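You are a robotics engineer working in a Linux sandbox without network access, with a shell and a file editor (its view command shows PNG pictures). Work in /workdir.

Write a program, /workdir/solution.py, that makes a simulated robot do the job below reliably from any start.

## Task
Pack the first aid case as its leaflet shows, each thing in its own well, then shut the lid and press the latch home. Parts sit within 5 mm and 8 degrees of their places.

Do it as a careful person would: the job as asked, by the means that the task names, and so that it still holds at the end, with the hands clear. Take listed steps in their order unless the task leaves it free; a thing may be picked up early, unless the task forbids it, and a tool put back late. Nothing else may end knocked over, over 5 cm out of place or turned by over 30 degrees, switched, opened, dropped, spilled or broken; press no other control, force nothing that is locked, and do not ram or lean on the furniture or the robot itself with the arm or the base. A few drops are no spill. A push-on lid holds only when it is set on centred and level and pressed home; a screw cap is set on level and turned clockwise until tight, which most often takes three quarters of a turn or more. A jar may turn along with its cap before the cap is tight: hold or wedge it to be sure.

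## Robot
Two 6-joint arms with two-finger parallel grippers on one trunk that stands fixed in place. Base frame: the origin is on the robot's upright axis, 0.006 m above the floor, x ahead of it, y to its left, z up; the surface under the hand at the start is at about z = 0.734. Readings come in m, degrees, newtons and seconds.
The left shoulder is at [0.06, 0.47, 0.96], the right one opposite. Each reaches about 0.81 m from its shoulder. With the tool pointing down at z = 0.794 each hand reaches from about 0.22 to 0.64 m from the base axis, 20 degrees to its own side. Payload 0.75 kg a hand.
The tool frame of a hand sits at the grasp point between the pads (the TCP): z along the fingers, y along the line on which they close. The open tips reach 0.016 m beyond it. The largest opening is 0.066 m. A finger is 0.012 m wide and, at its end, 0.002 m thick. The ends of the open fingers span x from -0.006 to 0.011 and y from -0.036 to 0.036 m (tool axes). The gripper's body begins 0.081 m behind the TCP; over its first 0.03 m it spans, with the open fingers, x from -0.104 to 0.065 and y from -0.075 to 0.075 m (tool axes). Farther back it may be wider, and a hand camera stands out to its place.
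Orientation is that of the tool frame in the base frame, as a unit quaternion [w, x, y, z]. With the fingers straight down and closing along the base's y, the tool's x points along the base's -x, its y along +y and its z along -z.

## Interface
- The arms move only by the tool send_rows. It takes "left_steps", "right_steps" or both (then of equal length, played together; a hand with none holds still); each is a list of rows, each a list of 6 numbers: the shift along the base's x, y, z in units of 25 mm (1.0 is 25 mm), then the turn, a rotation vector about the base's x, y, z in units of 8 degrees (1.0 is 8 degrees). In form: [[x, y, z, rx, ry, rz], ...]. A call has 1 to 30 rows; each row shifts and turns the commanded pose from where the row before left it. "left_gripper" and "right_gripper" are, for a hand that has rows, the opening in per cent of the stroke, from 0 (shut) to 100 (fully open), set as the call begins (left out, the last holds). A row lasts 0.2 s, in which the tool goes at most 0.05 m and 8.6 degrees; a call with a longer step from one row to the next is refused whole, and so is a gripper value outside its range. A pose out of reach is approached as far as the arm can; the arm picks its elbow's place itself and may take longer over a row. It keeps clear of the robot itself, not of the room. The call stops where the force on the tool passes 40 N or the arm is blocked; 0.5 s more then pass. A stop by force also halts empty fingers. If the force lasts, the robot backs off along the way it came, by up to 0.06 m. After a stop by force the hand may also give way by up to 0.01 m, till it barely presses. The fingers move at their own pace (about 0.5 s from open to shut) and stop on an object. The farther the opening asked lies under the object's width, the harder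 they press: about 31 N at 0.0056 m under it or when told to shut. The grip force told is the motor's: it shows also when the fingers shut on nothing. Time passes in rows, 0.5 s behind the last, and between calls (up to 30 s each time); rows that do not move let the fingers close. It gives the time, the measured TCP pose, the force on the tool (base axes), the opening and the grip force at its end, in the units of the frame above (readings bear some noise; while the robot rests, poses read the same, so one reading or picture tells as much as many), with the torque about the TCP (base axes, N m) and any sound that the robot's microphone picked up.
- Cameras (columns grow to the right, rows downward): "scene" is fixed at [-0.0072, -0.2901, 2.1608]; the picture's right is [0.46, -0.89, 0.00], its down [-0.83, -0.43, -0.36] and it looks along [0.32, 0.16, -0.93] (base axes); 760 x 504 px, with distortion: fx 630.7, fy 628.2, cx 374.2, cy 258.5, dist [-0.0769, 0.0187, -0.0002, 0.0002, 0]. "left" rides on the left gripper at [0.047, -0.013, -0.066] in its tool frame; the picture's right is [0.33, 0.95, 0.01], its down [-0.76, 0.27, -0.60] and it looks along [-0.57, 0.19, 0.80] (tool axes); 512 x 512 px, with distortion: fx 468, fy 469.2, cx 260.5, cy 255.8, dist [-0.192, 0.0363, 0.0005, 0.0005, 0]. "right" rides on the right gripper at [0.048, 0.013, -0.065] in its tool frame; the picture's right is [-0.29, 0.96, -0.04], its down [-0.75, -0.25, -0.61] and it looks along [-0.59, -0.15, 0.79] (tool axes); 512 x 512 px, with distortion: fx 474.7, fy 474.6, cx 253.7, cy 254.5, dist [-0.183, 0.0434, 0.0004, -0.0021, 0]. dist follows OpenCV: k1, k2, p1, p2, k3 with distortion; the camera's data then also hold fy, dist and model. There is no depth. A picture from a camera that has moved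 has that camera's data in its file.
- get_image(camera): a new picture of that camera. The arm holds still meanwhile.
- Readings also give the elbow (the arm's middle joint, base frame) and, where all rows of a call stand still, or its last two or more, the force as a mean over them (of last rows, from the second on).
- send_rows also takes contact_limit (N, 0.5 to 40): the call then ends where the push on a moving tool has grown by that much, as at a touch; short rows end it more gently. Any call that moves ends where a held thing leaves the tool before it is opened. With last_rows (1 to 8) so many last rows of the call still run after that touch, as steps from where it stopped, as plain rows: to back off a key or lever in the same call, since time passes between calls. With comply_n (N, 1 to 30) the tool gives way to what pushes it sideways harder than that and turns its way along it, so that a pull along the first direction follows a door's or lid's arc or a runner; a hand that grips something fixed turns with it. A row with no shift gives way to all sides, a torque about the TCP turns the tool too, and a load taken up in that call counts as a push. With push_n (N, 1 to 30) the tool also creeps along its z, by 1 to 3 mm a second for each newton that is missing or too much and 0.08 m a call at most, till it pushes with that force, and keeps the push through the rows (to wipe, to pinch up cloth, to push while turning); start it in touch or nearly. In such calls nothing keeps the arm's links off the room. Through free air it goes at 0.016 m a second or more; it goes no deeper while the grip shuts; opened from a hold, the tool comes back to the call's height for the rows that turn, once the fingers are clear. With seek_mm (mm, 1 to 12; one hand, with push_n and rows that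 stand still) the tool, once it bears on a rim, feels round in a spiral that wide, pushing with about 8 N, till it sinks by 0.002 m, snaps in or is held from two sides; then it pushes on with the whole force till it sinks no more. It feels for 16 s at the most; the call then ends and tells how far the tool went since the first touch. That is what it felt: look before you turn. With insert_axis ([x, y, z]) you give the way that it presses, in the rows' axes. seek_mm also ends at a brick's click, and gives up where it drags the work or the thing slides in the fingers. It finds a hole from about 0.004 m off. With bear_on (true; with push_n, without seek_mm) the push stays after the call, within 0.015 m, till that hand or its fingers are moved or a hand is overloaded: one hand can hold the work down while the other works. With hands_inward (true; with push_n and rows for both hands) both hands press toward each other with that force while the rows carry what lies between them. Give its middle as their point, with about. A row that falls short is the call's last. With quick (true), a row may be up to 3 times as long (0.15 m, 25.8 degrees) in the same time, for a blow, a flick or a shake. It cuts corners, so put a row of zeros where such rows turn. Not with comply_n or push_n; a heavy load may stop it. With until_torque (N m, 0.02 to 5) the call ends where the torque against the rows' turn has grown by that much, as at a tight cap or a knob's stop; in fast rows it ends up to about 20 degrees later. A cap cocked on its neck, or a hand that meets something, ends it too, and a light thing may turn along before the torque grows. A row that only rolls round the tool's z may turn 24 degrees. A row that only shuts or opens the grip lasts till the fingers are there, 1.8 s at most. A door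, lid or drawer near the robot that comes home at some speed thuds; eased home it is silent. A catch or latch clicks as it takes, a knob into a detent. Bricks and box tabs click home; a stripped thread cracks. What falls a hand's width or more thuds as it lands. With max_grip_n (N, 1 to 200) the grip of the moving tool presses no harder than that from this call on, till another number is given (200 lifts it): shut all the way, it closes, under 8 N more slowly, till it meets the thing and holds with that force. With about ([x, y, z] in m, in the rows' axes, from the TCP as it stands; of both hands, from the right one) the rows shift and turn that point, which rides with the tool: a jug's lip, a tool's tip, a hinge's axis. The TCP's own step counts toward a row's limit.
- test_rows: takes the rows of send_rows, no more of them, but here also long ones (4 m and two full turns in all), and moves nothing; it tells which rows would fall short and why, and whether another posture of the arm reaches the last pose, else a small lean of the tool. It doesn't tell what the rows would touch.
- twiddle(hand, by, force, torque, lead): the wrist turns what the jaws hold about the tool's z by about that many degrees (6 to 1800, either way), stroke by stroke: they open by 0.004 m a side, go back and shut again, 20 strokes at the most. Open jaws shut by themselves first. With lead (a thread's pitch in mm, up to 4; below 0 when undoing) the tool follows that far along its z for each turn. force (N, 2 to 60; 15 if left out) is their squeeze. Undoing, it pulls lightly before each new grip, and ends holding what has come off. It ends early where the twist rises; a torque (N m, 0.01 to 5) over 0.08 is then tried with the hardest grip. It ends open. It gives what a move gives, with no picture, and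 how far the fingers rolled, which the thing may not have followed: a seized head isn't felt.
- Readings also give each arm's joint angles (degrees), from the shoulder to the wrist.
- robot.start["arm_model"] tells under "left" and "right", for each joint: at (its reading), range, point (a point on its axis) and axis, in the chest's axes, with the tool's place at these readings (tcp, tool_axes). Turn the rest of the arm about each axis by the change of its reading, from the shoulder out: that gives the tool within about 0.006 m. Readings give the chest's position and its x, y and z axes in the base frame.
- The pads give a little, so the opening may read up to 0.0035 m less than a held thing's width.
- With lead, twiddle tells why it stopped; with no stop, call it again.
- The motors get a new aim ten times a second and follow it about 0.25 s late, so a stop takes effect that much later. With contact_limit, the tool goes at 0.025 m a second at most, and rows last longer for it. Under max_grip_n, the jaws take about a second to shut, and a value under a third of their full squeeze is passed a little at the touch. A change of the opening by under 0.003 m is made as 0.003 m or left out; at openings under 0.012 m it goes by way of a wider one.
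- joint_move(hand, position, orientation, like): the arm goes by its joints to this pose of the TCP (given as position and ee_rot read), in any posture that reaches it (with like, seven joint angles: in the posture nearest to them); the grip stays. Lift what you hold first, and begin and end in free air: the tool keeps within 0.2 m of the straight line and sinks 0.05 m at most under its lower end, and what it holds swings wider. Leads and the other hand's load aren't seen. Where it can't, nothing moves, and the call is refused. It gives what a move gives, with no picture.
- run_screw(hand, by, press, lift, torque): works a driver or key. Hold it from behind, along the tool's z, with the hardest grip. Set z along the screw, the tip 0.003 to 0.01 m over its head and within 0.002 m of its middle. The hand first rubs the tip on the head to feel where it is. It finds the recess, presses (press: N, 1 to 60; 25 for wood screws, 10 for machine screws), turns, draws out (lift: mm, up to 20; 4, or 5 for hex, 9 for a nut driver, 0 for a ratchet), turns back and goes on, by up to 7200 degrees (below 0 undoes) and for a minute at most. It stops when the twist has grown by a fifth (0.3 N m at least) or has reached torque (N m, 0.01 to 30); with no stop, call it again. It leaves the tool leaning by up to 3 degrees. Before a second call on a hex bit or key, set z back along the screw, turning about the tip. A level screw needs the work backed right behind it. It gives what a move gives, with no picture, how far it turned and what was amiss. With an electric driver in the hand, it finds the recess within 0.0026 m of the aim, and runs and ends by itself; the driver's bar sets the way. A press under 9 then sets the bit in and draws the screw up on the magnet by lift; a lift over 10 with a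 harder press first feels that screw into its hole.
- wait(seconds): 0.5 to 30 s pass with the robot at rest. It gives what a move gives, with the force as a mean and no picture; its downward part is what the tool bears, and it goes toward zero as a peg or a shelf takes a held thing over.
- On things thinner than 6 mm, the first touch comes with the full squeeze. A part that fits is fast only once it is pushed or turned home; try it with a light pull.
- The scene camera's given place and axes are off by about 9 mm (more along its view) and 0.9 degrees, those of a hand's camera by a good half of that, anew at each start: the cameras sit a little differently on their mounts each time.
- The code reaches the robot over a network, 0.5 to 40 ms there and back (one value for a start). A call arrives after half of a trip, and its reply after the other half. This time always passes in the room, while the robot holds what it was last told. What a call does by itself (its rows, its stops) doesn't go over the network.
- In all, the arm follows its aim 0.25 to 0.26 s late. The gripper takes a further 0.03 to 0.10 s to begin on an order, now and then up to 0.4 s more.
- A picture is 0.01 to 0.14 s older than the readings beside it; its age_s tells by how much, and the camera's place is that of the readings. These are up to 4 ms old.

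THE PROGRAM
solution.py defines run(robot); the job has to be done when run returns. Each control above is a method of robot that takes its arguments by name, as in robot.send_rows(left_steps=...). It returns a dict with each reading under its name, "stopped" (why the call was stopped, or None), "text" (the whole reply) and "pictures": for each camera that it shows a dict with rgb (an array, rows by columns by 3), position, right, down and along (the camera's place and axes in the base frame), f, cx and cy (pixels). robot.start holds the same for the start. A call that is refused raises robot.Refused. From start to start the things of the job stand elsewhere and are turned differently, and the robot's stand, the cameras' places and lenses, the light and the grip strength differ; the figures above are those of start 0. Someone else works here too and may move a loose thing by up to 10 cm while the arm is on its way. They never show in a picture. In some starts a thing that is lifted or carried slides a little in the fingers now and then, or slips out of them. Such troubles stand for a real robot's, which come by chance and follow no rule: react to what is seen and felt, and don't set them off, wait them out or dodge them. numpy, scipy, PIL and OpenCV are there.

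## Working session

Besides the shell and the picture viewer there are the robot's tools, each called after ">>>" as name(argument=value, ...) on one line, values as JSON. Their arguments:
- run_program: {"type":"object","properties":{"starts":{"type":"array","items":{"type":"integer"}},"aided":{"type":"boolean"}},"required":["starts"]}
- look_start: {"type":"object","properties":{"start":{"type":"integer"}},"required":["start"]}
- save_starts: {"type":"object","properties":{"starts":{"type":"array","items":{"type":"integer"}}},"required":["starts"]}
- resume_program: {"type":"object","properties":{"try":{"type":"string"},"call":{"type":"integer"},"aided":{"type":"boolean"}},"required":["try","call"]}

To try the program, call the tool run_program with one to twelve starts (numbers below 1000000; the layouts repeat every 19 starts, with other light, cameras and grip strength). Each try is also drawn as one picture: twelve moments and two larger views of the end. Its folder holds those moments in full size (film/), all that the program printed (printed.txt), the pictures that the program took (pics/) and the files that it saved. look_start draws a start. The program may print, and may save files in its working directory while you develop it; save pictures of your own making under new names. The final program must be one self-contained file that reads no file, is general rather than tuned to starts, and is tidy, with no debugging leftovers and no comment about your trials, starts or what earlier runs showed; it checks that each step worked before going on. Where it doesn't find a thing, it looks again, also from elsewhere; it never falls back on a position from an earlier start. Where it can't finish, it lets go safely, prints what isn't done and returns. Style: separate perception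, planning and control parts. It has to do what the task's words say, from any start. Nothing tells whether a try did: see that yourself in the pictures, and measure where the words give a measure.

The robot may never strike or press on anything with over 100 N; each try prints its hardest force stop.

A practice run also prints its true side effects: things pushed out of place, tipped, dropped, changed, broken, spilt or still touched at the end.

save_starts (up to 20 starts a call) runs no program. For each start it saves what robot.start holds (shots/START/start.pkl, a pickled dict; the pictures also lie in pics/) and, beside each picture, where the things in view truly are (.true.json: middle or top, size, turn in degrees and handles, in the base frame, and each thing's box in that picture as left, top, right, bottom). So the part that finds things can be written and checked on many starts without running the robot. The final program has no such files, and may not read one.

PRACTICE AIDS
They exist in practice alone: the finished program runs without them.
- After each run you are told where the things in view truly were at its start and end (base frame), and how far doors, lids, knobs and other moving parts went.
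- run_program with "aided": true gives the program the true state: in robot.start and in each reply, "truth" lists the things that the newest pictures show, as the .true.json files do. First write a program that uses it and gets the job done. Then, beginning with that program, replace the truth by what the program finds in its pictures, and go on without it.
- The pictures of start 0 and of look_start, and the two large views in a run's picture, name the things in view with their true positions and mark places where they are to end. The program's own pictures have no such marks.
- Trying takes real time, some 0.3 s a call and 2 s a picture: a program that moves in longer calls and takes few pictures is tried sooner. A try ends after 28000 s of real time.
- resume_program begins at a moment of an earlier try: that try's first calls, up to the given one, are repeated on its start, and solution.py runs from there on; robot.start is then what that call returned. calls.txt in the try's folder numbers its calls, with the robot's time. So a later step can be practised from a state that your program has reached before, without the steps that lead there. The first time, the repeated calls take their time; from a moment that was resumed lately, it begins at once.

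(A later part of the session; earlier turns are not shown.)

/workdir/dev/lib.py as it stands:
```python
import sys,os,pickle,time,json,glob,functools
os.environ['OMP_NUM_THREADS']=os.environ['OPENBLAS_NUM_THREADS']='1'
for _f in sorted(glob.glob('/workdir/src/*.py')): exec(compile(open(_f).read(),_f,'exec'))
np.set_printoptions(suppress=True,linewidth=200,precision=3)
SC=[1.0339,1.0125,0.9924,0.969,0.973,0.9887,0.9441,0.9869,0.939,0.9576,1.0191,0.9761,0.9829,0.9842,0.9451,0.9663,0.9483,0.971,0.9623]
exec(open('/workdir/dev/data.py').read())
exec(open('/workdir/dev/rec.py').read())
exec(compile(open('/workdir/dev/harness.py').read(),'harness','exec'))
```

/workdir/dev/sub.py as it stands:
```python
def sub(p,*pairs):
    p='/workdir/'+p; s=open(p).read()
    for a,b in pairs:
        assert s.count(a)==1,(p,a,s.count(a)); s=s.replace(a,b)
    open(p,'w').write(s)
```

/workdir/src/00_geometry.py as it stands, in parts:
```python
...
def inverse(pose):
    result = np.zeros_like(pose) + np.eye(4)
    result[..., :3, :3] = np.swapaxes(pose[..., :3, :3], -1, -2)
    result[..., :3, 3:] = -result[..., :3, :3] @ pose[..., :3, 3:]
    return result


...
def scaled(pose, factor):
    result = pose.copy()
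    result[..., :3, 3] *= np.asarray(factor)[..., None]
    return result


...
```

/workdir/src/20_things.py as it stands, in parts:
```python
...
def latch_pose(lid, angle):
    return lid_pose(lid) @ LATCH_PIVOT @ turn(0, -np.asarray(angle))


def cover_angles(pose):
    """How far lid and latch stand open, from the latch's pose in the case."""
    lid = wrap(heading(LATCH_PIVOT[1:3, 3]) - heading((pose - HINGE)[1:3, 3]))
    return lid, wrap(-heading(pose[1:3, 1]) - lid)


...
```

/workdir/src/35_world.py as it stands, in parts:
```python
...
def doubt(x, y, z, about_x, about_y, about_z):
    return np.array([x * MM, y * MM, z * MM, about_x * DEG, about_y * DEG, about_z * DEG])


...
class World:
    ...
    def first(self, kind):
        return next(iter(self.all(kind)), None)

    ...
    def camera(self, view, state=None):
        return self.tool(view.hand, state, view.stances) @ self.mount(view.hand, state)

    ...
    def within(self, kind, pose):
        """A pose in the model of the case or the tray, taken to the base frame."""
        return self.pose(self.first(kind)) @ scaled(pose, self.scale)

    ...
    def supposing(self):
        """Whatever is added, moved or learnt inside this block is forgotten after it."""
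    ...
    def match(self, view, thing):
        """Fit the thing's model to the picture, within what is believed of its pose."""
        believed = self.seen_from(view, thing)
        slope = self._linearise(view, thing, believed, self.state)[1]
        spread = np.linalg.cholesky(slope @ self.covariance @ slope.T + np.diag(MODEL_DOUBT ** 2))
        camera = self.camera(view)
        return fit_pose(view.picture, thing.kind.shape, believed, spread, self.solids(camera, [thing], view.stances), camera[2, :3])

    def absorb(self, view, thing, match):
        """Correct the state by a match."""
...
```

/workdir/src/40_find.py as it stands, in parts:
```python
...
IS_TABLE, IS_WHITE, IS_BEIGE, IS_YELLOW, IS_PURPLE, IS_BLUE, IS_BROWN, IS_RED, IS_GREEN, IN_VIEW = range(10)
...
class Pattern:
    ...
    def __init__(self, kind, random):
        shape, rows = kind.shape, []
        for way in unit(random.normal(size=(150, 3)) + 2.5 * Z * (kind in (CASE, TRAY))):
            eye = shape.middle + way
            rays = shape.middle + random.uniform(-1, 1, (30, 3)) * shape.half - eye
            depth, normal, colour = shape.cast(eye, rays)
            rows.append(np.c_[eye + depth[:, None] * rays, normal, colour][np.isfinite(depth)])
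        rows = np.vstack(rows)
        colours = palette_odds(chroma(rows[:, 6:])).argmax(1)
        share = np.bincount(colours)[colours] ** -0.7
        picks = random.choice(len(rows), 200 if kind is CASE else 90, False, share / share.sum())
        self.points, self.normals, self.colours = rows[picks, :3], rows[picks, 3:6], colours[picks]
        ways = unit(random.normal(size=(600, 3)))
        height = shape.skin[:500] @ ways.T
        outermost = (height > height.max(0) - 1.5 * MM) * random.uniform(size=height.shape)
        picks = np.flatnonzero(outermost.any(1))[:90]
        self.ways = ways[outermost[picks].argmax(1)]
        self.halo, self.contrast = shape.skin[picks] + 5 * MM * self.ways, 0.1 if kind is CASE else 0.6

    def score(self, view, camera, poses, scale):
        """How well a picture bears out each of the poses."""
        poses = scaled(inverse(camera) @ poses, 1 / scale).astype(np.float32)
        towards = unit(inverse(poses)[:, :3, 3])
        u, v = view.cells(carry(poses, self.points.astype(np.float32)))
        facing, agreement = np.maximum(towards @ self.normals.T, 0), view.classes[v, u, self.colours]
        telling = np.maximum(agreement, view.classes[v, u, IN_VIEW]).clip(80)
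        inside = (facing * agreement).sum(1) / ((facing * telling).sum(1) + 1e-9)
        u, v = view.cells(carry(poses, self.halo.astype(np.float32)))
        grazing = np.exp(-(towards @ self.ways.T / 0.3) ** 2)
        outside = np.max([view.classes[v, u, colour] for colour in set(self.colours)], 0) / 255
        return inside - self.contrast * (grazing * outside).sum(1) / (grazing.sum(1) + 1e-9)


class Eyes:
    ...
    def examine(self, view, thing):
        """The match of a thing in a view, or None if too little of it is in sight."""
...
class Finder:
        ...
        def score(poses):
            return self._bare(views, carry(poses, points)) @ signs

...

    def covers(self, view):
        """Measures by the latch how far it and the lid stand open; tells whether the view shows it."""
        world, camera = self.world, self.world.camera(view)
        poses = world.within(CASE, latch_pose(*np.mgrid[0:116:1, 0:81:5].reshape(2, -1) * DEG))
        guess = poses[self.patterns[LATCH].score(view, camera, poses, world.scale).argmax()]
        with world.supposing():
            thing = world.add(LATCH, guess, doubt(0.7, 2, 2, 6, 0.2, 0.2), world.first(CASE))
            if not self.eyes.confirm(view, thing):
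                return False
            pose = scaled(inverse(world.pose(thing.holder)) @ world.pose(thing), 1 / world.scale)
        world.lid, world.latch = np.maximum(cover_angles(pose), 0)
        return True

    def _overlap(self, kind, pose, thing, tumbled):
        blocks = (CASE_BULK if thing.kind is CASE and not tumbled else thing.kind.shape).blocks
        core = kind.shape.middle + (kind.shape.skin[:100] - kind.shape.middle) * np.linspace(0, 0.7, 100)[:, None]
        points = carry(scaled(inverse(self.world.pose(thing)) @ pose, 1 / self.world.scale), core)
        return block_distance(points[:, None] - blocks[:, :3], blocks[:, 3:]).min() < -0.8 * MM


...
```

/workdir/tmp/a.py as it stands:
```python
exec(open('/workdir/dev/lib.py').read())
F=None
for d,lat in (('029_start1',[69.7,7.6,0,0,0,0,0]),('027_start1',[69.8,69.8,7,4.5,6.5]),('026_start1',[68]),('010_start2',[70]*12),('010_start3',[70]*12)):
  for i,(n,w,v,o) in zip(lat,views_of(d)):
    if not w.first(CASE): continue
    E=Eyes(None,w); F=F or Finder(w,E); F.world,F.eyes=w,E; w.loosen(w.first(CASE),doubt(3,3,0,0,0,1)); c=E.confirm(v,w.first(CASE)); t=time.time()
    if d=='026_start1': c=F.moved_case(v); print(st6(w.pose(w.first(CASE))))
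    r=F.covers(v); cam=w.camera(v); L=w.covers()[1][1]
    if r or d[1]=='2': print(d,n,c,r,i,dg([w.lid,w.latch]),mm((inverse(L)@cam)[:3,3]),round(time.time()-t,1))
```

```bash
cd /workdir && cat src/55_tasks.py
```

```text
PICK_PLAY = 12 * MM  # how much wider than a thing the jaws open around it
SET_DOWN, SKEWED, SLIDE, HOPELESS = 4.0, 7.0, 7.0, 30.0  # costs, against about 1 for an easy hold


@dataclass
class Move:
    """One pick and place."""
    thing: Thing
    hand: str
    grip: np.ndarray  # the tool's pose in the thing's frame
    held: np.ndarray  # the same once the jaws have squared the thing up
    width: float
    goal: object  # a seat, or a pose on the table
    cost: float
    nudged: tuple = ()  # neighbours that the fingers may push aside


def risk(cost):
    """One hard move is worse than several fairly easy ones."""
    return cost + cost ** 2 / 12


def tool_choices(grasps, symmetry, poses):
    """Pose number, grasp number, tool pose and awkwardness of every hold that points downward."""
    frames = poses[:, None] @ symmetry
    rise, cant = (frames[..., 2, :3] @ grasps.poses[:, :3, axis].T for axis in (2, 1))
    index = pose, twin, grasp = np.nonzero((rise < -0.15) & (np.abs(cant) < 0.4))
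    return pose, grasp, frames[pose, twin] @ grasps.poses[grasp], 10 * cant[index] ** 2 + 1 + rise[index]


class Options:
    """All ways for the hands to hold a thing at some poses; clearances are checked on demand."""

    def __init__(self, motion, obstacles, kind, grasps, hands, poses, costs, plays):
        self.motion, self.obstacles, self.kind, self.poses = motion, obstacles, kind, poses
        pose, grasp, tool, cost = tool_choices(grasps, kind.symmetry, poses)
        parts = []
        for hand in hands:
            wrist = tool[:, :3, 3] - WRIST * tool[:, :3, 2]
            k = np.flatnonzero(np.linalg.norm(wrist - SHOULDER[hand], axis=1) < 0.605)
            q, raised = solve_joints(hand, tool[k]), solve_joints(hand, shift(z=0.045) @ tool[k])
            glance = np.arccos(-tool[k, 2, :3] @ motion.world.mount(hand)[:3, 2])
            total = (np.maximum(motion.strain(hand, q), motion.strain(hand, raised)) + 0.8 * glance ** 2
                     + cost[k] + costs[pose[k]] + grasps.costs[grasp[k]] / 2)
            good = np.isfinite(total) & (np.abs(raised - q).max(1) < 40 * DEG)
            parts.append((k[good], np.full(good.sum(), HANDS.index(hand)), q[good], total[good]))
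        k, self.hand, self.q, self.cost = (np.concatenate(column) for column in zip(*parts))
        self.pose, self.tool, self.width = pose[k], tool[k], grasps.widths[grasp[k]]
        self.hold, self.holds = 2 * grasp[k] + self.hand, 2 * len(grasps.poses)
        self.opening = np.minimum(self.width + plays[self.pose], STROKE)
        self.checked = np.zeros(len(k), bool)

    def check(self, ranking, count=300):
        """Add the cost of clearance to the best-ranked options that lack it."""
        waiting = np.flatnonzero(~self.checked & np.isfinite(ranking))
        picks = waiting[np.argsort(ranking[waiting])[:count + self.checked.sum() // 4]]
        for hand, opening in set(zip(self.hand[picks], self.opening[picks])):
            part = picks[(self.hand[picks] == hand) & (self.opening[picks] == opening)]
            body = Body(self.motion.world, HANDS[hand], opening)
            self.cost[part] += tightness(self.obstacles.clearance(body, self.q[part]))
        self.checked[picks] = True

    def straddle(self, among, pose):
        """Strike off those of these options whose open fingers would come down on the thing at a pose."""
        tips = np.reshape([finger_points(side, STROKE, np.arange(-40, 17, 8)) for side in (-1, 1)], (-1, 3))
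        tips, blocks = carry(inverse(pose) @ self.tool[among], tips), self.kind.shape.blocks
        gap = block_distance(tips[:, :, None] - blocks[:, :3], blocks[:, 3:]).min((1, 2), initial=1)
        self.cost[among] += np.where(gap > 5 * MM, 0, np.inf)

    def usable(self, k):
        """Is there a way out with the thing? If not, the option is struck off."""
        world = self.motion.world
        load = carry(inverse(self.tool[k]) @ self.poses[self.pose[k]], thin_out(self.kind.shape.skin, 150) * world.scale)
        if self.motion.way_out(Body(world, HANDS[self.hand[k]], self.width[k], load), self.obstacles, self.tool[k]) is None:
            self.cost[k] = np.inf
        return np.isfinite(self.cost[k])

    def cheapest(self, among=True):
        for _ in range(60):
            ranking = np.where(among, self.cost, np.inf)
            if not np.isfinite(ranking).any():
                break
            k = ranking.argmin()
            if not self.checked[k]:
                self.check(ranking)
            elif self.usable(k):
                return k
        return None

    def chain(self, starts, goals):
        """First pick, first place and cost of the cheapest moves from one of the starts to a goal."""
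        for _ in range(80):
            table = np.full((len(self.poses), self.holds), np.inf)
            np.minimum.at(table, (self.pose, self.hold), self.cost)
            come, come_holding = self._spread(table, starts)
            go, go_holding = self._spread(table, goals)
            picking = come[self.pose] + self.cost + go_holding[self.hold]
            placing = come_holding[self.hold] + self.cost + go[self.pose]
            ranking = np.minimum(picking, placing)
            if not np.isfinite(ranking).any():
                break
            if not self.checked[ranking < ranking.min() + 1e-6].all():
                self.check(ranking)
                continue
            pick = np.where(starts[self.pose], picking, np.inf).argmin()
            place = np.where((self.hold == self.hold[pick]) & ~starts[self.pose], placing, np.inf).argmin()
            if self.usable(pick) and self.usable(place):
                return pick, place, picking[pick]
        return None

    @staticmethod
    def _spread(table, ends):
        """Least cost between the ends and each pose, and between them and each hold."""
        poses = np.where(ends, 0, np.inf)
        for _ in range(3):
            holds = (poses[:, None] + table).min(0)
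            poses = np.minimum(poses, (holds + table).min(1) + SET_DOWN)
        return poses, (poses[:, None] + table).min(0)


class PackingPlanner:
    """Decides which hand takes which thing how, and where it puts it."""

    def __init__(self, world, motion):
        self.world, self.motion = world, motion

    def options(self, kind, obstacles, poses, costs=0.0, plays=PICK_PLAY):
        grasps = Grasps(scaled(kind.grasps.poses, self.world.scale), kind.grasps.widths * self.world.scale, kind.grasps.costs)
        blank = np.zeros(len(poses))
        return Options(self.motion, obstacles, kind, grasps, HANDS, np.array(poses), costs + blank, plays + blank)

    def releases(self, goal):
        """The poses at which a thing may be let go for a goal, with their costs and plays."""
        if not isinstance(goal, Seat):
            poses = goal.reshape(-1, 4, 4)
            return poses, np.zeros(len(poses)), np.full(len(poses), PICK_PLAY)
        poses, costs = goal.releases()
        return self.world.holder_pose(goal) @ scaled(poses, self.world.scale), costs, np.full(len(costs), goal.kind.release)

    def spots(self, thing, obstacles, rests, margin=0.012):
        """Free poses for a thing on the table, within reach of either hand or of both."""
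        world, kind = self.world, thing.kind
        grid = np.mgrid[-0.31:0.2:0.015, -0.55:0.5:0.015, 0:1].reshape(3, -1).T
        places = carry(shift(z=world.table) @ world.desk, grid)
        low, high = (obstacles.room(places + height * Z) for height in (0.02, 0.11))
        low = np.minimum(low, DESK[0] + grid[:, 0] + 0.01) - np.sort(kind.shape.half)[1]
        free = np.where(low > margin, np.minimum(low, 0.06) / 0.06 + np.minimum(high, 0.12) / 0.24, -np.inf)
        spans = [np.linalg.norm((places - SHOULDER[hand])[:, :2], axis=1) for hand in HANDS]
        left, right = (np.maximum(np.abs(span - 0.42) - 0.12, 0) ** 2 / 0.12 ** 2 for span in spans)
        chosen = []
        for stretch, count in ((left + right, 5), (left + 0.04 * right, 2), (right + 0.04 * left, 2)):
            for _ in range(count):
                chosen.append(places[np.argmax(free - stretch)])
                free[np.linalg.norm(places - chosen[-1], axis=1) < 0.05] = -np.inf
        poses = []
        for rest in rests:
            turns = [0] if kind.round and rest[2, 2] > 0.5 else range(0, 360 if kind is TRAY else 180, 30)
            poses += [shift(*place) @ turn(2, a * DEG) @ scaled(rest, world.scale) for place in chosen for a in turns]
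        points = world.points(thing, np.array(poses), 40)
        on_desk = np.all(np.abs(carry(inverse(world.desk), points)[..., :2]) < DESK - 0.015, (1, 2))
        return np.array(poses)[on_desk & (obstacles.room(points).min(1) > margin)]

    def skews(self, thing):
        """Poses into which the closing jaws would turn a thing that they can't meet squarely."""
        kind, here = thing.kind, self.world.pose(thing)
        upright, top = abs(here[2, 2]) > 0.7, shift(z=kind.shape.half[2] - 0.01)
        if kind is TRAY or (kind.round and upright):
            return []
        return [shift(*here[:3, 3]) @ turn(2, spin * DEG) @ scaled(here, 0) @ top @ turn(1, lean * DEG) @ inverse(top)
                for spin in (0, -25, 25) for lean in (0, -22, 22)[:1 + 2 * upright]][1:]

    def _move(self, thing, skews, stops, goals, seat=None, nudged=()):
        """The first move of the best chain, by way of any stops, to one of the goals."""
        poses, costs, plays = goals
        here = self.world.pose(thing)
        role = np.repeat(range(4), (1, len(skews), len(stops), len(poses)))
        options = self.options(thing.kind, Obstacles.around(self.world, [thing, *nudged]), [here, *skews, *stops, *poses],
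                               np.r_[np.where(role == 1, SKEWED, 0)[role < 3], costs],
                               np.r_[np.where(role == 1, STROKE, PICK_PLAY)[role < 3], plays])
        options.straddle(role[options.pose] == 1, here)
        found = options.chain(role < 2, role == 3)
        if found is None:
            return None
        pick, place, cost = found
        start, end = options.pose[[pick, place]]
        return Move(thing, HANDS[options.hand[pick]], *inverse(options.poses[[0, start]]) @ options.tool[pick],
                    options.width[pick], seat if seat and role[end] == 3 else options.poses[end], cost, nudged)

    def towards(self, thing, seat, nudged=()):
        """The next move that brings a thing nearer to its seat, or None."""
        move = self._move(thing, [], [], self.releases(seat), seat, nudged)
        for rests, enough in ((thing.kind.rests[:1], 12), (thing.kind.rests, HOPELESS)):
            if move and move.cost < enough:
                break
            stops = self.spots(thing, Obstacles.around(self.world, [thing]), rests)
            move = self._move(thing, self.skews(thing), stops, self.releases(seat), seat, nudged) or move
        return move

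    def aside(self, thing, reserved):
        """A move of a thing to a spot away from the reserved shapes, where it can be taken up again."""
        obstacles = Obstacles.around(self.world, [thing], extra=reserved)
        poses = self.spots(thing, obstacles, thing.kind.rests[:1], 0.033)
        if not len(poses):
            return None
        later, costs = self.options(thing.kind, obstacles, poses), np.full(len(poses), np.inf)
        later.check(later.cost + self.motion.random.uniform(0, 3, len(later.cost)), 3000)
        far = int(self.world.pose(self.world.first(CASE))[1, 3] > 0)
        np.minimum.at(costs, later.pose[later.checked], (later.cost + (later.hand == far))[later.checked])
        return self._move(thing, self.skews(thing), [], (poses, costs, np.full(len(poses), PICK_PLAY)))

    def pairs(self):
        """The empty seats of the leaflet's first unfinished step, each with the things that fit it."""
        world = self.world
        step = next(step for step in STEPS if not all(world.filled(seat) for seat in step))
        return {seat: [thing for thing in world.all(seat.kind) if not thing.seat] for seat in step if not world.filled(seat)}

    def packing_move(self):
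        for seat, things in self.pairs().items():
            moves = [move for thing in things if (move := self.towards(thing, seat))]
            if moves:
                return min(moves, key=lambda move: move.cost)
        return None

    def freeing_move(self):
        """A move that frees a hemmed-in thing from its neighbour, or None."""
        world = self.world
        for seat, things in self.pairs().items():
            for thing in things:
                gaps = {other: np.linalg.norm(world.points(thing)[:, None] - world.points(other), axis=-1).min()
                        for other in world.things if other is not thing and other.kind is not CASE and not other.seat}
                near = sorted(gaps, key=gaps.get)[:3]
                for count, other in enumerate(near, 1):
                    move = self.towards(thing, seat, near[:count])
                    if move:
                        reserved = [(HAND, world.pose(thing) @ move.grip, 1)]
                        move = self.aside(other, reserved) or (move if gaps[other] < 0.02 else None)
                    if move:
                        return move
        return None

    def placing(self, thing, width, goal):
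        """Where to let go of a held thing, given how it sits in the hand; None if it can't be done."""
        grasp = Grasps(inverse(self.world.in_hand(thing))[None], np.array([width]), np.zeros(1))
        options = Options(self.motion, Obstacles.around(self.world), thing.kind, grasp, [thing.holder], *self.releases(goal))
        k = options.cheapest()
        return None if k is None else options.tool[k] @ self.world.in_hand(thing)


class CasePlanner:
    """Decides whether the case should be slid to where its wells and the things are easier to reach."""

    def __init__(self, world, packing):
        self.world, self.packing = world, packing
        self.wrists, self.facing = {}, None

    def _wrists(self, seat):
        """Places of the wrist in the case's frame from which a seat can be filled, with their costs."""
        if seat not in self.wrists:
            world, grasps = self.world, seat.kind.grasps
            grasps = Grasps(scaled(grasps.poses, world.scale), grasps.widths * world.scale, grasps.costs)
            poses, costs, _ = self.packing.releases(seat)
            placed = [(CASE.shape, world.within(CASE, np.eye(4)))] + world.covers()
            placed += [(other.kind.shape, world.seat_pose(other)) for other in SEATS[:SEATS.index(seat)]]
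            obstacles = Obstacles([(shape, pose, world.scale) for shape, pose in placed])
            _, grasp, tool, _ = tool_choices(grasps, seat.kind.symmetry, np.array(seat.kind.rests[:1]))
            picking = np.full(len(grasps.poses), np.inf)
            np.minimum.at(picking, grasp, (np.arccos(np.minimum(-tool[:, 2, 2], 1)) / (45 * DEG)) ** 4)
            pose, grasp, tool, cost = tool_choices(grasps, seat.kind.symmetry, poses)
            cost = cost + costs[pose] + grasps.costs[grasp] + picking[grasp]
            some = np.argsort(cost + self.packing.motion.random.uniform(0, 25, len(cost)))[:7000]
            tool, cost, widths = tool[some], cost[some], grasps.widths[grasp[some]]
            for width in np.unique(widths):
                body = Body(world, "left", width + seat.kind.release, limbs=False)
                cost[widths == width] += tightness(obstacles.clearance(body, tool[widths == width, None]))
            order = np.argsort(cost)[:np.isfinite(cost).sum()]
            wrists = (inverse(placed[0][1]) @ tool[order] @ shift(z=-WRIST))[:, :3, 3]
            keep = np.unique(np.round(wrists / 0.02), axis=0, return_index=True)[1]
            self.wrists[seat] = wrists[keep], cost[order][keep]
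        return self.wrists[seat]

    def _placing_costs(self, thing, seat, poses):
        """Roughly what it would cost to fill a seat with the case at each of the poses."""
        wrists, costs = self._wrists(seat)
        best = np.full(len(poses), HOPELESS)
        for hand in HANDS:
            span = np.linalg.norm(carry(poses, wrists) + 0.03 * Z - SHOULDER[hand], axis=-1)
            cost = (costs + np.exp(np.minimum(span - 0.588, 0.1) / 0.008)).min(1, initial=HOPELESS)
            fetch = np.linalg.norm((self.world.pose(thing)[:3, 3] - SHOULDER[hand])[:2])
            best = np.minimum(best, cost + SET_DOWN * np.clip((fetch - 0.62) / 0.1, 0, 1))
        return best

    def _picking_costs(self, thing, gone, bulk, shifts):
        """What it would cost to take up a thing after each of the case's shifts."""
        world, skews = self.world, self.packing.skews(thing)
        options = self.packing.options(thing.kind, Obstacles.around(world, gone), [world.pose(thing), *skews],
                                       np.r_[0, [SKEWED] * len(skews)])
        options.check(options.cost, 1500)
        order = np.argsort(options.cost)
        order = order[options.checked[order] & np.isfinite(options.cost[order])]
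        order = order[np.sort(np.unique(np.round(options.q[order] / (15 * DEG)), axis=0, return_index=True)[1])]
        best = np.full(len(shifts), HOPELESS)
        for k in np.r_[order[:20], thin_out(order[20:], 40)]:
            hand, worse = HANDS[options.hand[k]], best > options.cost[k] + 0.5
            gap = bulk.clearance(Body(world, hand, options.opening[k]), inverse(shifts[worse, None]) @ link_frames(hand, options.q[k]))
            best[worse] = np.minimum(best[worse], options.cost[k] + tightness(gap - 4 * MM))
        return best

    def _shapes(self):
        world = self.world
        return [(shape, pose, world.scale) for shape, pose in [(CASE_BULK, world.within(CASE, np.eye(4)))] + world.covers()]

    def _ways(self):
        """Slides that keep the case on the table and off the walls, with their costs; the first is none."""
        world, here = self.world, self.world.within(CASE, np.eye(4))
        self.facing = heading(here[:3, 0]) if self.facing is None else self.facing
        dx, dy, spin = np.c_[np.zeros(3), np.mgrid[-0.22:0.09:0.02, -0.24:0.25:0.02, -24:25:12].reshape(3, -1)]
        spin = np.r_[0, wrap(self.facing + spin[1:] * DEG - heading(here[:3, 0]))]
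        steps = np.c_[np.c_[dx, dy, 0 * dx] @ here[:3, :3], 0 * dx, 0 * dx, spin]
        ways = here @ to_pose(np.linspace(0, 1, 7)[:, None] * steps[:, None]) @ inverse(here)
        outline = np.vstack([carry(pose, thin_out(shape.skin, 60) * scale) for shape, pose, scale in self._shapes()])
        fixed = Obstacles.around(world, world.things)
        free = [k for k, way in enumerate(ways) if np.linalg.norm(steps[k]) > 0.015
                and fixed.room(carry(way[2::2], outline)).min() > 0.025
                and carry(inverse(world.desk) @ way[-1], outline[:60])[:, 0].min() > 0.02 - DESK[0]]
        return ways[[0] + free], np.r_[0, (SLIDE + 15 * np.hypot(dx, dy) + 0.06 * np.abs(spin) / DEG)[free]]

    def _estimates(self, ways, urgent):
        """Roughly what packing would cost after each slide, and which things must first make room."""
        world, total, blocking, helps = self.world, 0, {}, not urgent
        bulk, goals = Obstacles(self._shapes()), ways[:, -1] @ world.within(CASE, np.eye(4))
        gone = [thing for thing in world.things if thing.kind is CASE or thing.seat]
        for seat in (seat for seat in SEATS if not world.filled(seat)):
            thing = next(thing for thing in world.all(seat.kind) if thing not in gone)
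            gone.append(thing)
            points = world.points(thing, most=30)
            gaps = np.array([bulk.distances(carry(inverse(way), points)).min((1, 2)) for way in ways])
            picking = self._picking_costs(thing, gone + world.all(seat.kind), bulk, ways[:, -1])
            picking[(gaps < np.minimum(gaps[:, :1] - 3 * MM, [0.012] * 6 + [0.03])).any(1)] = np.inf
            clearing = picking[0] + SET_DOWN if picking[0] < HOPELESS else np.inf
            blocking[thing], picking = picking > clearing, np.minimum(picking, clearing)
            placing = self._placing_costs(thing, seat, goals)
            total = total + risk(np.minimum(picking + placing, np.maximum(picking, HOPELESS)))
            helps = helps | ((seat in urgent) & (np.maximum(picking, placing) < HOPELESS))
        return np.where(helps, total, np.inf), blocking

    def _rehearse(self, way, blockers, urgent, limit):
        """The cost of all packing that is left, planned in full, and the moves that make the slide."""
        world, case, moves = self.world, self.world.first(CASE), []
        reserved = [(shape, step @ pose, scale) for shape, pose, scale in self._shapes() for step in way[2::2]]
        for thing in blockers + [case] * (not np.allclose(way[-1], np.eye(4))):
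            moves.append(self._slide(case, way[::3] @ world.pose(case)) if thing is case else self.packing.aside(thing, reserved))
            if not moves[-1]:
                return np.inf, []
            world.put(thing, moves[-1].goal, np.zeros(6))
        total = np.inf if urgent and not self.packing.packing_move() else sum(risk(move.cost) for move in moves)
        for seat in SEATS:
            if total < limit and not world.filled(seat):
                alike = [thing for thing in world.all(seat.kind) if not thing.seat]
                move = next(filter(None, (self.packing.towards(thing, seat, alike) for thing in alike)), None)
                thing, total = (move.thing, total + risk(move.cost)) if move else (alike[0], total + risk(HOPELESS))
                world.put(thing, world.seat_pose(seat), np.zeros(6), world.first(seat.holder))
                thing.seat = seat
        return total, moves

    def moves(self, urgent=()):
        """Moves that clear the way and slide the case; none if it is best left where it is.

        One of the urgent seats must be within reach afterwards.
        """
        ways, efforts = self._ways()
        estimates, blocking = self._estimates(ways, urgent)
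        corners = carry(ways[:, -1] @ self.world.within(CASE, np.eye(4)), np.array([0.13 * X, -0.13 * X]))
        least, best = np.inf, []
        for attempt in range(25):
            k = (estimates + efforts).argmin()
            if estimates[k] == np.inf or (attempt >= 6 and least < estimates[k] + 10 * attempt):
                break
            with self.world.supposing():
                blockers = [thing for thing in blocking if blocking[thing][k]]
                cost, moves = self._rehearse(ways[k], blockers, urgent, least - efforts[k])
            if cost + efforts[k] < least:
                least, best = cost + efforts[k], moves
            similar = np.linalg.norm(corners - corners[k], axis=-1).max(1) < 0.035 + 0.02 * (cost == np.inf)
            estimates[1:][similar[1:]] = estimates[k] = np.inf
        return best

    def _slide(self, case, poses):
        """The hold by which one hand can slide the case through the poses."""
        options = self.packing.options(CASE, Obstacles.around(self.world), poses)
        options.check(np.where(options.pose == 0, options.cost, np.inf), 2000)
        options.obstacles = Obstacles.around(self.world, [thing for thing in self.world.things if thing is case or thing.seat])
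        options.check(options.cost, 2000)
        table = np.full((len(poses), options.holds), np.inf)
        table[options.pose, options.hold] = options.cost
        ranking = np.where(options.pose == 0, table.sum(0)[options.hold], np.inf)
        if not np.isfinite(ranking).any():
            return None
        k = ranking.argmin()
        grip = inverse(poses[0]) @ options.tool[k]
        return Move(case, HANDS[options.hand[k]], grip, grip, options.width[k], poses[-1], ranking[k])
```

```bash
cd /workdir && cat dev/sub.py && python - <<'E'
exec(open('dev/sub.py').read())
sub('src/40_find.py',
("""        self.halo, self.contrast = shape.skin[picks] + 5 * MM * self.ways, 0.1 if kind is CASE else 0.6
""","""        self.halo, self.contrast = shape.skin[picks] + 5 * MM * self.ways, 0.1 if kind is CASE else 0.6
        self.own = {IS_GREEN} if kind is LATCH else set(self.colours)
"""),
("for colour in set(self.colours)], 0) / 255","for colour in self.own], 0) / 255"))
E
timeout 500 python tmp/a.py
```

```text
def sub(p,*pairs):
    p='/workdir/'+p; s=open(p).read()
    for a,b in pairs:
        assert s.count(a)==1,(p,a,s.count(a)); s=s.replace(a,b)
    open(p,'w').write(s)
029_start1 563 True True 69.7 2.9 38.5 -5.7 -135.3 -36.9 0.1
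029_start1 567 None False 7.6 0.0 70.0 -3.3 -37.5 -93.9 0.1
029_start1 574 None False 0 0.0 70.0 1.4 -33.8 -89.1 0.1
029_start1 579 True True 0 0.2 0.0 -1.4 -132.6 43.0 0.1
029_start1 587 True False 0 0.0 0.0 -69.1 -57.0 128.6 0.1
029_start1 589 None True 0 0.1 0.0 77.5 -42.7 123.3 0.1
029_start1 591 True True 0 0.1 0.0 58.5 -133.4 80.1 0.1
027_start1 548 True True 69.8 0.6 72.5 3.2 -170.5 149.9 0.1
027_start1 552 True True 69.8 0.6 69.1 40.2 -110.8 -67.3 0.1
027_start1 569 None True 7 0.1 5.1 43.0 -89.6 -0.5 0.1
027_start1 580 True True 4.5 0.0 2.8 47.3 -90.4 1.4 0.1
027_start1 584 True True 6.5 0.2 5.3 53.2 -132.3 29.4 0.1
(365.3 -45.4 738.7 | -0.2 0.0 -94.1)
026_start1 545 True False 68 0.0 70.0 66.9 -181.4 241.5 29.7
010_start3 27 True True 70 110.9 69.8 74.5 65.3 -240.8 0.1
010_start3 29 True True 70 113.8 62.5 49.4 36.7 -273.8 0.1
010_start3 32 True True 70 104.0 71.6 70.8 -4.0 -185.2 0.1
```

```bash
cd /workdir && python - <<'E'
exec(open('dev/sub.py').read())
s=open('src/40_find.py').read()
a=s[s.index("    def covers(self, view):"):s.index("    def _overlap(")]
sub('src/40_find.py',(a,'''    def covers(self, view):
        """Measures by the latch how far it and the lid stand open; tells whether the view shows it."""
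        world, case, fits = self.world, self.world.first(CASE), [(0.3, None)]
        for angle in np.arange(0, 81, 10) * DEG:
            poses = world.within(CASE, latch_pose(np.arange(116) * DEG, angle))
            guess = poses[self.patterns[LATCH].score(view, world.camera(view), poses, world.scale).argmax()]
            with world.supposing():
                thing = world.add(LATCH, guess, doubt(0.7, 2, 2, 6, 0.2, 0.2), case)
                if (match := self.eyes.examine(view, thing)) and match.share > 0.3:
                    world.absorb(view, thing, match)
                    fits.append((match.score * min(match.colour / 0.6, 1), inverse(world.pose(case)) @ world.pose(thing)))
        pose = max(fits, key=lambda fit: fit[0])[1]
        if pose is not None:
            world.lid, world.latch = np.maximum(cover_angles(scaled(pose, 1 / world.scale)), 0)
        return pose is not None

'''))
E
sed -i "s/if d=='026_start1': c=F.moved_case(v); print/if d=='026_start1x': c=F.moved_case(v); print/" tmp/a.py; timeout 500 python tmp/a.py; python dev/show.py 029_start1 563 567 587
```

```text
029_start1 563 True True 69.7 0.7 69.7 -5.7 -106.6 -95.0 1.2
029_start1 567 None False 7.6 0.0 70.0 -3.3 -37.5 -93.9 0.2
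029_start1 574 None False 0 0.0 70.0 1.4 -33.8 -89.1 0.3
029_start1 579 True True 0 0.2 0.0 -1.4 -132.6 43.2 1.3
029_start1 587 True False 0 0.0 0.0 -69.1 -57.0 128.6 1.0
029_start1 589 None True 0 0.0 0.3 77.5 -43.2 123.3 1.4
029_start1 591 True True 0 0.0 0.0 58.5 -133.4 80.1 1.2
027_start1 548 True True 69.8 0.9 71.8 3.2 -168.8 150.8 0.8
027_start1 552 True True 69.8 0.7 68.9 40.2 -110.8 -67.1 1.1
027_start1 569 None True 7 0.0 25.8 43.0 -83.9 -31.6 1.0
027_start1 580 True False 4.5 0.0 70.0 47.3 -36.4 -82.8 0.8
027_start1 584 True True 6.5 0.2 5.3 53.2 -132.3 29.4 1.4
026_start1 545 None False 68 0.0 70.0 68.5 -189.4 218.2 1.1
010_start3 27 True True 70 110.6 70.0 74.5 64.1 -240.7 0.7
010_start3 29 True True 70 111.7 70.3 49.4 57.9 -266.3 0.6
010_start3 32 True True 70 111.9 68.6 70.8 32.7 -193.0 0.6
```

View /workdir/tmp/show.png

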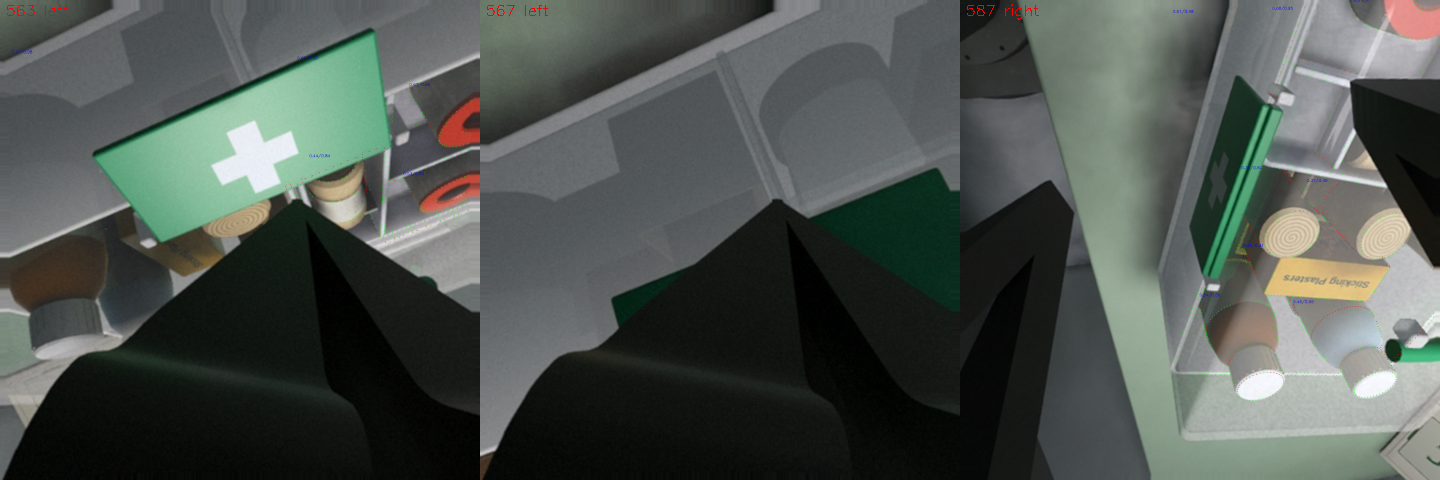

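```bash
cd /workdir && cat solution.py dev/tr.py; grep -v PIC runs/029_start1/log.txt | cut -c1-170 | head -70; cat dev/t_close.py dev/mock.py dev/t_mock.py
```

```text
exec(open('/workdir/dev/lib.py').read()); exec(open('/workdir/dev/tr.py').read())
def run(robot):
    job=begin(robot,('027_start1',549)); w=job.world; H=job.hands
    try:
        C=ClosingPlanner(w,H.motion); a,s=C.latching()
        h,T=a.hand,a.tools; H.grip(h,0); H.go(h,solve_joints(h,T[0])); H.slide(h,T[1],.01,learning=.7)
        for d in (0,6,12,18): t=shift(z=-d*MM)@T[-1]; H.slide(h,t,.006,learning=0); tr(f'hold {d} miss {mm((w.tool(h)-t)[:3,3])}',h)
        h,T=s.hand,s.tools; H.grip(h,0); H.go(h,solve_joints(h,T[0])); H.eyes.take(h); H.slide(h,T[1],.01,learning=.7)
        H.arms[h].follow([solve_joints(h,T[2:])],.006,0); tr('folded',h)
        H.eyes.take(h); push=w.within(CASE,np.eye(4))[:3,1]
        for d in range(6,55,6):
            t=shift(*push*d*MM)@T[-1]; H.slide(h,t,.006,learning=0); tr(f'+{d} miss {mm((w.tool(h)-t)[:3,3])}',h)
            if 'click' in H.arms[h].reply['text']: break
        H.eyes.take(h); H.slide(h,T[-1],.01,learning=0); H.slide(h,T[-1]@shift(z=-.05),learning=0); tr('back',h); H.grip(h,STROKE); H.eyes.take(h); H.park(h)
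        h,T=a.hand,a.tools; H.slide(h,T[1],.01,learning=0); H.slide(h,T[0]); tr('up',h); w.latch=0; V=[]
        for _ in range(3): v=H.look_at(h,carry(w.covers()[1][1],LATCH.skin),.16,slant=(10,70),unlike=V); V.append(w.camera(v)[:3,3])
    except Exception as e: print(repr(e)[:100]); log(traceback.format_exc())
    checkpoint(); print(G.r.n,round(time.process_time()))
def tr(tag,h):
    o=G.r.get_image(camera='scene'); T={t['name']:t for t in o['truth']}; a=G.job.hands.arms[h].reply; c=T.get('first aid case',{})
    print(tag,[T.get(k,{}).get('now') for k in ('case lid','green latch','green case handle')],c.get('centre'),c.get('yaw'),c.get('tilt'),np.round(a[h+'_force']),[l for l in a['text'].split('\n') if 'ound' in l or 'heard' in l])
[550]  grip r 0.0 -> 0.0 0.0 
[551]  move r run by 73.2 335.5 -254.4 miss -0.1 -0.8 0.6 | 0.2 -0.0 -0.1 F [-10.  -9.  -0.] w 0.0  
[552]  move r run by 0.1 0.8 -30.6 miss -0.2 -0.5 0.5 | 0.2 -0.3 0.1 F [2. 1. 5.] w 0.0  
[553]  move r run by 0.1 0.5 -15.6 miss 0.4 0.1 -0.9 | 0.1 -0.1 0.0 F [-2. -1.  3.] w 0.0  
[555]  move r run by -0.4 -0.1 -5.1 miss 0.6 0.3 4.8 | 0.4 -0.2 -0.0 F [ 1. -1. 11.] w 0.0  
[557]  move r run by -0.6 -0.3 -10.8 miss 0.9 0.2 10.6 | 0.9 -0.0 -0.3 F [ 4. -2. 22.] w 0.0  
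[559]  move r run by -0.9 -0.2 -16.6 miss 1.0 0.2 16.7 | 1.2 -0.2 -0.2 F [-2. -6. 23.] w 0.0  
[561]  grip l 0.0 -> 0.0 7.8 
[562]  move l run by -19.4 -424.8 -296.7 miss 0.2 0.9 0.4 | 0.1 -0.1 0.2 F [-3. 14.  2.] w 0.0  
[564]  move l run by -0.2 -0.9 -30.4 miss 0.2 0.1 0.8 | -0.2 -0.2 -0.1 F [ 0. -3.  5.] w 0.0  
[565]  move l <module> by 22.3 -5.2 -37.4 miss -0.7 -0.3 -0.8 | 0.3 0.0 0.0 F [-5. 12.  3.] w 0.0  
[568]  move l run by 6.5 -1.0 0.8 miss -5.7 -1.8 -1.1 | 0.3 -0.0 -0.5 F [-8. 14.  4.] w 0.0  
[570]  move l run by 11.5 0.5 1.1 miss -11.3 -3.3 -1.9 | 0.3 0.6 -0.9 F [-10.  13.   3.] w 0.0  
[572]  move l run by 17.1 2.1 1.9 miss -14.5 -3.8 -3.8 | 0.3 0.9 -1.1 F [-14.  17.   3.] w 0.0  
[575]  move l run by -3.1 7.7 3.8 miss 0.1 -0.8 0.5 | 0.1 -0.0 -0.0 F [  5. -15.  -6.] w 0.0  
[576]  move l run by -29.6 2.0 39.9 miss 0.6 0.1 0.1 | -0.1 0.1 -0.1 F [  6. -15.  -4.] w 0.0  
[578]  grip l 66.0 -> 66.0 0.1 
[582]  move r run by -1.3 -1.0 16.5 miss 0.3 0.5 -1.5 | 0.0 0.2 -0.4 F [ 0. -1. -6.] w 0.0  
[583]  move r run by -0.3 -0.5 31.5 miss 0.1 -0.7 -1.5 | 0.0 -0.0 0.1 F [ 1.  1. -7.] w 0.0  
[585]  grip r 66.0 -> 66.0 0.0 
exec(open('/workdir/dev/lib.py').read())
def packed_world(s):
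    w=true_world(s); w.unknown=0; w.desk=shift(.58,-.12); c=w.first(CASE); w.things=[c]
    for seat in SEATS: t=w.add(seat.kind,w.seat_pose(seat),ON_TABLE,w.first(seat.holder)); t.seat=seat
    return w
if __name__=='__main__':
  for s in range(19):
    w=packed_world(s); C=ClosingPlanner(w,MotionPlanner(w)); t0=time.time(); r=C.lowering(); p=w.pose(w.first(CASE))
    txt=f'{s} case {p[0,3]:.2f} {p[1,3]:.2f} {heading(p[:3,0])/DEG:.0f} '
    if r.hand: txt+=f'{r.hand} end {8+2*(23-len(r.tools))} c{r.cost:.1f} '
    w.lid=0
    txt+=' | '.join(f'{r.hand} {r.cost:.1f} {(inverse(p)@r.tools[-1])[:3,2].round(1)} {mm((inverse(p)@r.tools[-1])[:1,3])}' for r in C.latching() if r.hand)
    print(txt,f'{time.time()-t0:.1f}s')
class FakeRobot:
    """ideal arms: the commanded pose minus the servo model"""
    def __init__(s,job): s.job=job; s.n=0; s.cmd={h:job.hands.arms[h].command for h in HANDS}; s.q={h:job.world.stances[h].q for h in HANDS}; s.w={h:job.world.stances[h].opening for h in HANDS}; s.width=0; s.rows=0
    def note(s,*a): pass
    def send_rows(s,**k):
        s.n+=1; o=dict(stopped=None)
        for h in HANDS:
            for r in k.get(h+'_steps',[]):
                r=np.array(r); s.rows+=1; assert np.linalg.norm(r[:3])<=2 and np.linalg.norm(r[3:])<=8.6/8
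                c=s.cmd[h]; s.cmd[h]=shift(*c[:3,3]+r[:3]*.025)@to_pose(np.r_[0,0,0,r[3:]*8*DEG])@scaled(c,0)
                qc=solve_joints(h,s.cmd[h]); q=qc
                for _ in range(4): q=qc+SAG*weight_torques(h,q)-FRICTION*s.job.hands.arms[h].lead
                s.q[h]=q
            if h+'_gripper' in k: s.w[h]=k[h+'_gripper']/100*STROKE or s.width
            T=tool_pose(h,s.q[h]); o.update({h+'_position':T[:3,3],h+'_ee_rot':np.roll(Rotation.from_matrix(T[:3,:3]).as_quat(),1),h+'_width':s.w[h],h+'_force':[0,0,0],h+'_gripper_force':0})
        return o
def mock(job,logname='/workdir/tmp/mock.txt'):
    global checkpoint
    r=G.r=FakeRobot(job); G.job=job; G.log=open(logname,'w'); checkpoint=lambda:None
    for a in job.hands.arms.values(): a.robot=r
    if not hasattr(G,'mocked'):
        G.mocked=1; install()
        def take(s,h): G.pic+=1; return View(h,s.world.lenses[h],s.world.stances)
        Eyes.take=take; Eyes.suppose=lambda s,V,t,p,sp:(.7,p); Eyes.confirm=Eyes.certain=lambda s,v,t,*a:True
        @hook(Packer,'seize')
        def _(old,s,m): G.r.width=m.width; return old(s,m)
    return r
def first_ck(d): return min(int(f[:-4]) for f in os.listdir(f'/workdir/runs/{d}/ck'))
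def surveyed(d):
    job=load_job(d,first_ck(d)); w=job.world; w.unknown=0; s=int(d.split('start')[1])
    for k in w.missing():
        for t in truths(s):
            if t['name']==k.name and all(np.linalg.norm(w.pose(o)[:2,3]-t['centre'][:2])>.03 for o in w.all(k)): p=item_pose(t,s); p[2,3]=w.table+k.rests[0][2,3]*w.scale; w.add(k,p,ON_TABLE); break
    refresh(job); return job
exec(open('/workdir/dev/lib.py').read()); exec(open('/workdir/dev/mock.py').read())
for d in sys.argv[1:]:
    d=d.split('/')[-1]; job=surveyed(d); w=job.world; r=mock(job,f'/workdir/tmp/mock_{d}.txt'); t0=time.time(); G.pic=0
    try:
        for m in cached_case_moves(job,d): job.packer.carry_out(m)
        while not all(w.filled(s) for s in SEATS):
            for m in job.next_moves(): job.packer.carry_out(m)
    except Setback as e: print(d,short(m.thing.kind),e,[f.name for f in traceback.extract_tb(e.__traceback__) if 'src' in f.filename]); open(f'/workdir/tmp/stuck_{d}.pkl','wb').write(dumps((job.world,m)))
    print(d,'calls',r.n,'rows',r.rows,'pics',G.pic,'cpu',round(time.time()-t0),flush=True)
```

```bash
cd /workdir && timeout 550 python dev/t_close.py | cut -c1-150; cat tmp/r.py; grep -n "WRIST\b" src/15_robot.py | head -3; grep -n "^TIP\|^PAD\|^STROKE" src/15_robot.py; cat dev/data.py | cut -c1-220
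```

```text
0 case 0.42 -0.03 177 right end 32 c17.9 right 1.3 [-0.3 -0.2 -1. ] 4.9 | left 0.2 [ 0.   0.9 -0.4] 2.5 1.3s
1 case 0.46 -0.06 -80 left end 8 c3.2 right 1.1 [-0.2  0.  -1. ] 2.6 | left 0.6 [ 0.3  0.8 -0.5] -4.5 1.2s
2 case 0.40 -0.27 -95 right end 8 c2.9 left 7.9 [ 0.7  0.3 -0.7] -88.4 | right 1.1 [ 0.2  0.7 -0.7] -3.6 0.6s
3 case 0.49 -0.02 161 left end 10 c4.7 right 1.9 [-0.2 -0.4 -0.9] 2.3 | left 0.5 [-0.2  0.9 -0.5] 1.7 1.1s
4 case 0.54 0.03 31 right end 8 c3.9 left 2.9 [ 0.1 -0.5 -0.8] -0.2 | right 1.6 [ 0.5  0.7 -0.5] -7.8 1.2s
5 case 0.52 -0.05 -49 left end 10 c4.6 left 2.8 [ 0.7 -0.1 -0.7] -8.7 | right 0.5 [ 0.2  0.9 -0.4] -2.4 1.3s
6 case 0.47 -0.24 -88 right end 8 c4.2 left 9.0 [ 0.7  0.2 -0.6] -85.9 | right 0.6 [ 0.2  0.9 -0.4] -1.7 1.0s
7 case 0.50 0.06 165 left end 8 c3.0 right 4.9 [-0.3 -0.6 -0.8] 42.1 | left 0.3 [-0.1  0.9 -0.5] 4.6 0.8s
8 case 0.52 0.00 -30 left end 10 c4.6 left 2.2 [ 0.5 -0.2 -0.8] -6.8 | right 0.4 [-0.   0.9 -0.3] 4.0 0.8s
9 case 0.38 -0.04 -84 left end 8 c3.3 left 2.2 [ 0.4 -0.3 -0.8] -7.5 | right 1.0 [-0.1  0.6 -0.8] 1.3 1.7s
10 case 0.57 -0.01 -4 left end 8 c3.2 left 3.7 [ 0.4 -0.4 -0.8] -46.6 | right 0.3 [ 0.1  0.9 -0.4] 0.0 0.7s
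11 case 0.47 0.07 -96 left end 8 c4.2 left 1.0 [ 0.1  0.1 -1. ] -2.4 | right 0.6 [-0.3  0.8 -0.5] 3.7 1.3s
12 case 0.47 -0.17 -89 right end 8 c3.9 right 0.8 [ 0. -0. -1.] -0.8 | left 2.7 [ 0.6  0.7 -0.5] -10.7 1.4s
13 case 0.52 0.03 -178 right end 8 c3.5 right 3.1 [-0.5 -0.4 -0.8] 6.2 | left 0.3 [ 0.   0.9 -0.4] 2.5 0.8s
14 case 0.55 -0.04 172 right end 10 c4.0 right 2.4 [-0.4 -0.4 -0.8] 5.3 | left 0.7 [-0.3  0.9 -0.4] 3.3 0.8s
15 case 0.56 -0.02 -80 left end 8 c4.7 right 1.9 [-0.3  0.3 -0.9] 5.8 | left 0.7 [ 0.2  0.8 -0.5] -7.1 1.1s
16 case 0.52 -0.04 4 right end 10 c4.1 left 3.6 [ 0.3 -0.5 -0.8] -42.9 | right 0.3 [ 0.1  0.9 -0.4] 0.0 1.0s
17 case 0.59 -0.11 79 right end 8 c3.9  0.6s
18 case 0.47 -0.05 -89 left end 8 c4.2 right 1.3 [-0.2 -0.1 -1. ] 2.8 | left 0.4 [ 0.2  0.9 -0.5] -2.0 1.3s
exec(open('/workdir/dev/lib.py').read())
d=sys.argv[1]; n=int(sys.argv[2]); want=list(map(int,sys.argv[3:]))
for name,kw,o in records(d):
    if name in('start','note'): continue
    n+=1
    if n in want: print(n,name,{k:(v if 'steps' not in k else len(v)) for k,v in kw.items()},o['text'][:600])
4:ELBOW, FOREARM, WRIST = (0.05955, 0.0, 0.3), 0.3, 0.1998
25:    before = (SHOULDER[hand], (0, 0, 0), ELBOW, (0, 0, FOREARM), (0, 0, 0), (0, 0, WRIST))
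38:    wrist = pose[..., :3, 3] - WRIST * pose[..., :3, 2] - SHOULDER[hand]
10:STROKE = 0.066
11:PAD = np.array([2.5, 0, 6]) * MM  # the middle of the pads in the tool frame
12:TIP = np.array([2.5, 0, 16]) * MM  # between the fingertips
import glob
def all_pics(pats=('runs/005_*','runs/006_*','runs/004_*')):
    for pat in pats:
        for d in sorted(glob.glob('/workdir/'+pat)):
            s=int(d.split('start')[-1]); st,log=pickle.load(open(d+'/log.pkl','rb'))
            for i,l in enumerate(log):
                if l['kind']=='pic' and l['h']!='scene': yield s,i,st,l
def truth_pose(t):
    if 'corners' in t:
        c=np.array(t['corners']); e=[c[1]-c[0]+c[2]-c[3],c[2]-c[1]+c[3]-c[0]]; a=max(e,key=np.linalg.norm); L=np.linalg.norm(a)/2
        return shift(*t['centre'])@turn(2,heading(a))@turn(1,np.pi/2)@shift(0,0,-L/2)
    return shift(t['centre'][0],t['centre'][1],t['foot_top_z'][0])@turn(2,t['yaw']*DEG)
import functools
@functools.cache
def truths(s):
    T={}
    for c in('scene','left','right'):
        for t in json.load(open(f'/workdir/shots/{s%19}/pics/000_{c}.true.json'))['things']: T[t['name'],tuple(t['centre'])]=t
    return list(T.values())
KINDS={k.name:k for k in (CASE,TRAY,POT,REEL,WHITE_CARTON,PURPLE_CARTON,YELLOW_CARTON,SALINE,ANTISEPTIC,LONG_BANDAGE,SHORT_BANDAGE)}
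def item_pose(t,s):
    k=KINDS[t['name']]
    if 'corners' in t:
        c=np.array(t['corners']); a=max([c[1]-c[0]+c[2]-c[3],c[2]-c[1]+c[3]-c[0]],key=np.linalg.norm)
        return shift(*t['centre'])@turn(2,heading(a))@turn(1,np.pi/2)
    return truth_pose(t)@scaled(k.rests[0],SC[s%19])
def campose(c):
    T=np.eye(4); T[:3,:3]=Rotation.from_matrix(np.array([c['right'],c['down'],c['along']]).T).as_matrix(); T[:3,3]=c['position']; return T
def rpose(o,h):
    T=shift(*o[h+'_position']); T[:3,:3]=Rotation.from_quat(o[h+'_ee_rot'],scalar_first=True).as_matrix(); return T
def true_world(s):
    st=pickle.load(open(f'/workdir/shots/{s%19}/start.pkl','rb'))
    w=World(st); w.stances={h:Stance(np.radians([12,-25,85,0,110,0])*MIRROR[h],np.zeros(6),STROKE) for h in HANDS}
    T=truths(s); w.state[SCALE]=SC[s%19]; w.state[HEIGHT]=np.median([t['foot_top_z'][0] for t in T if 'foot_top_z' in t])
    for t in T:
        if t['name'] in KINDS: w.add(KINDS[t['name']],item_pose(t,s),doubt(1,1,.3,.3,.3,1))
    return w
```

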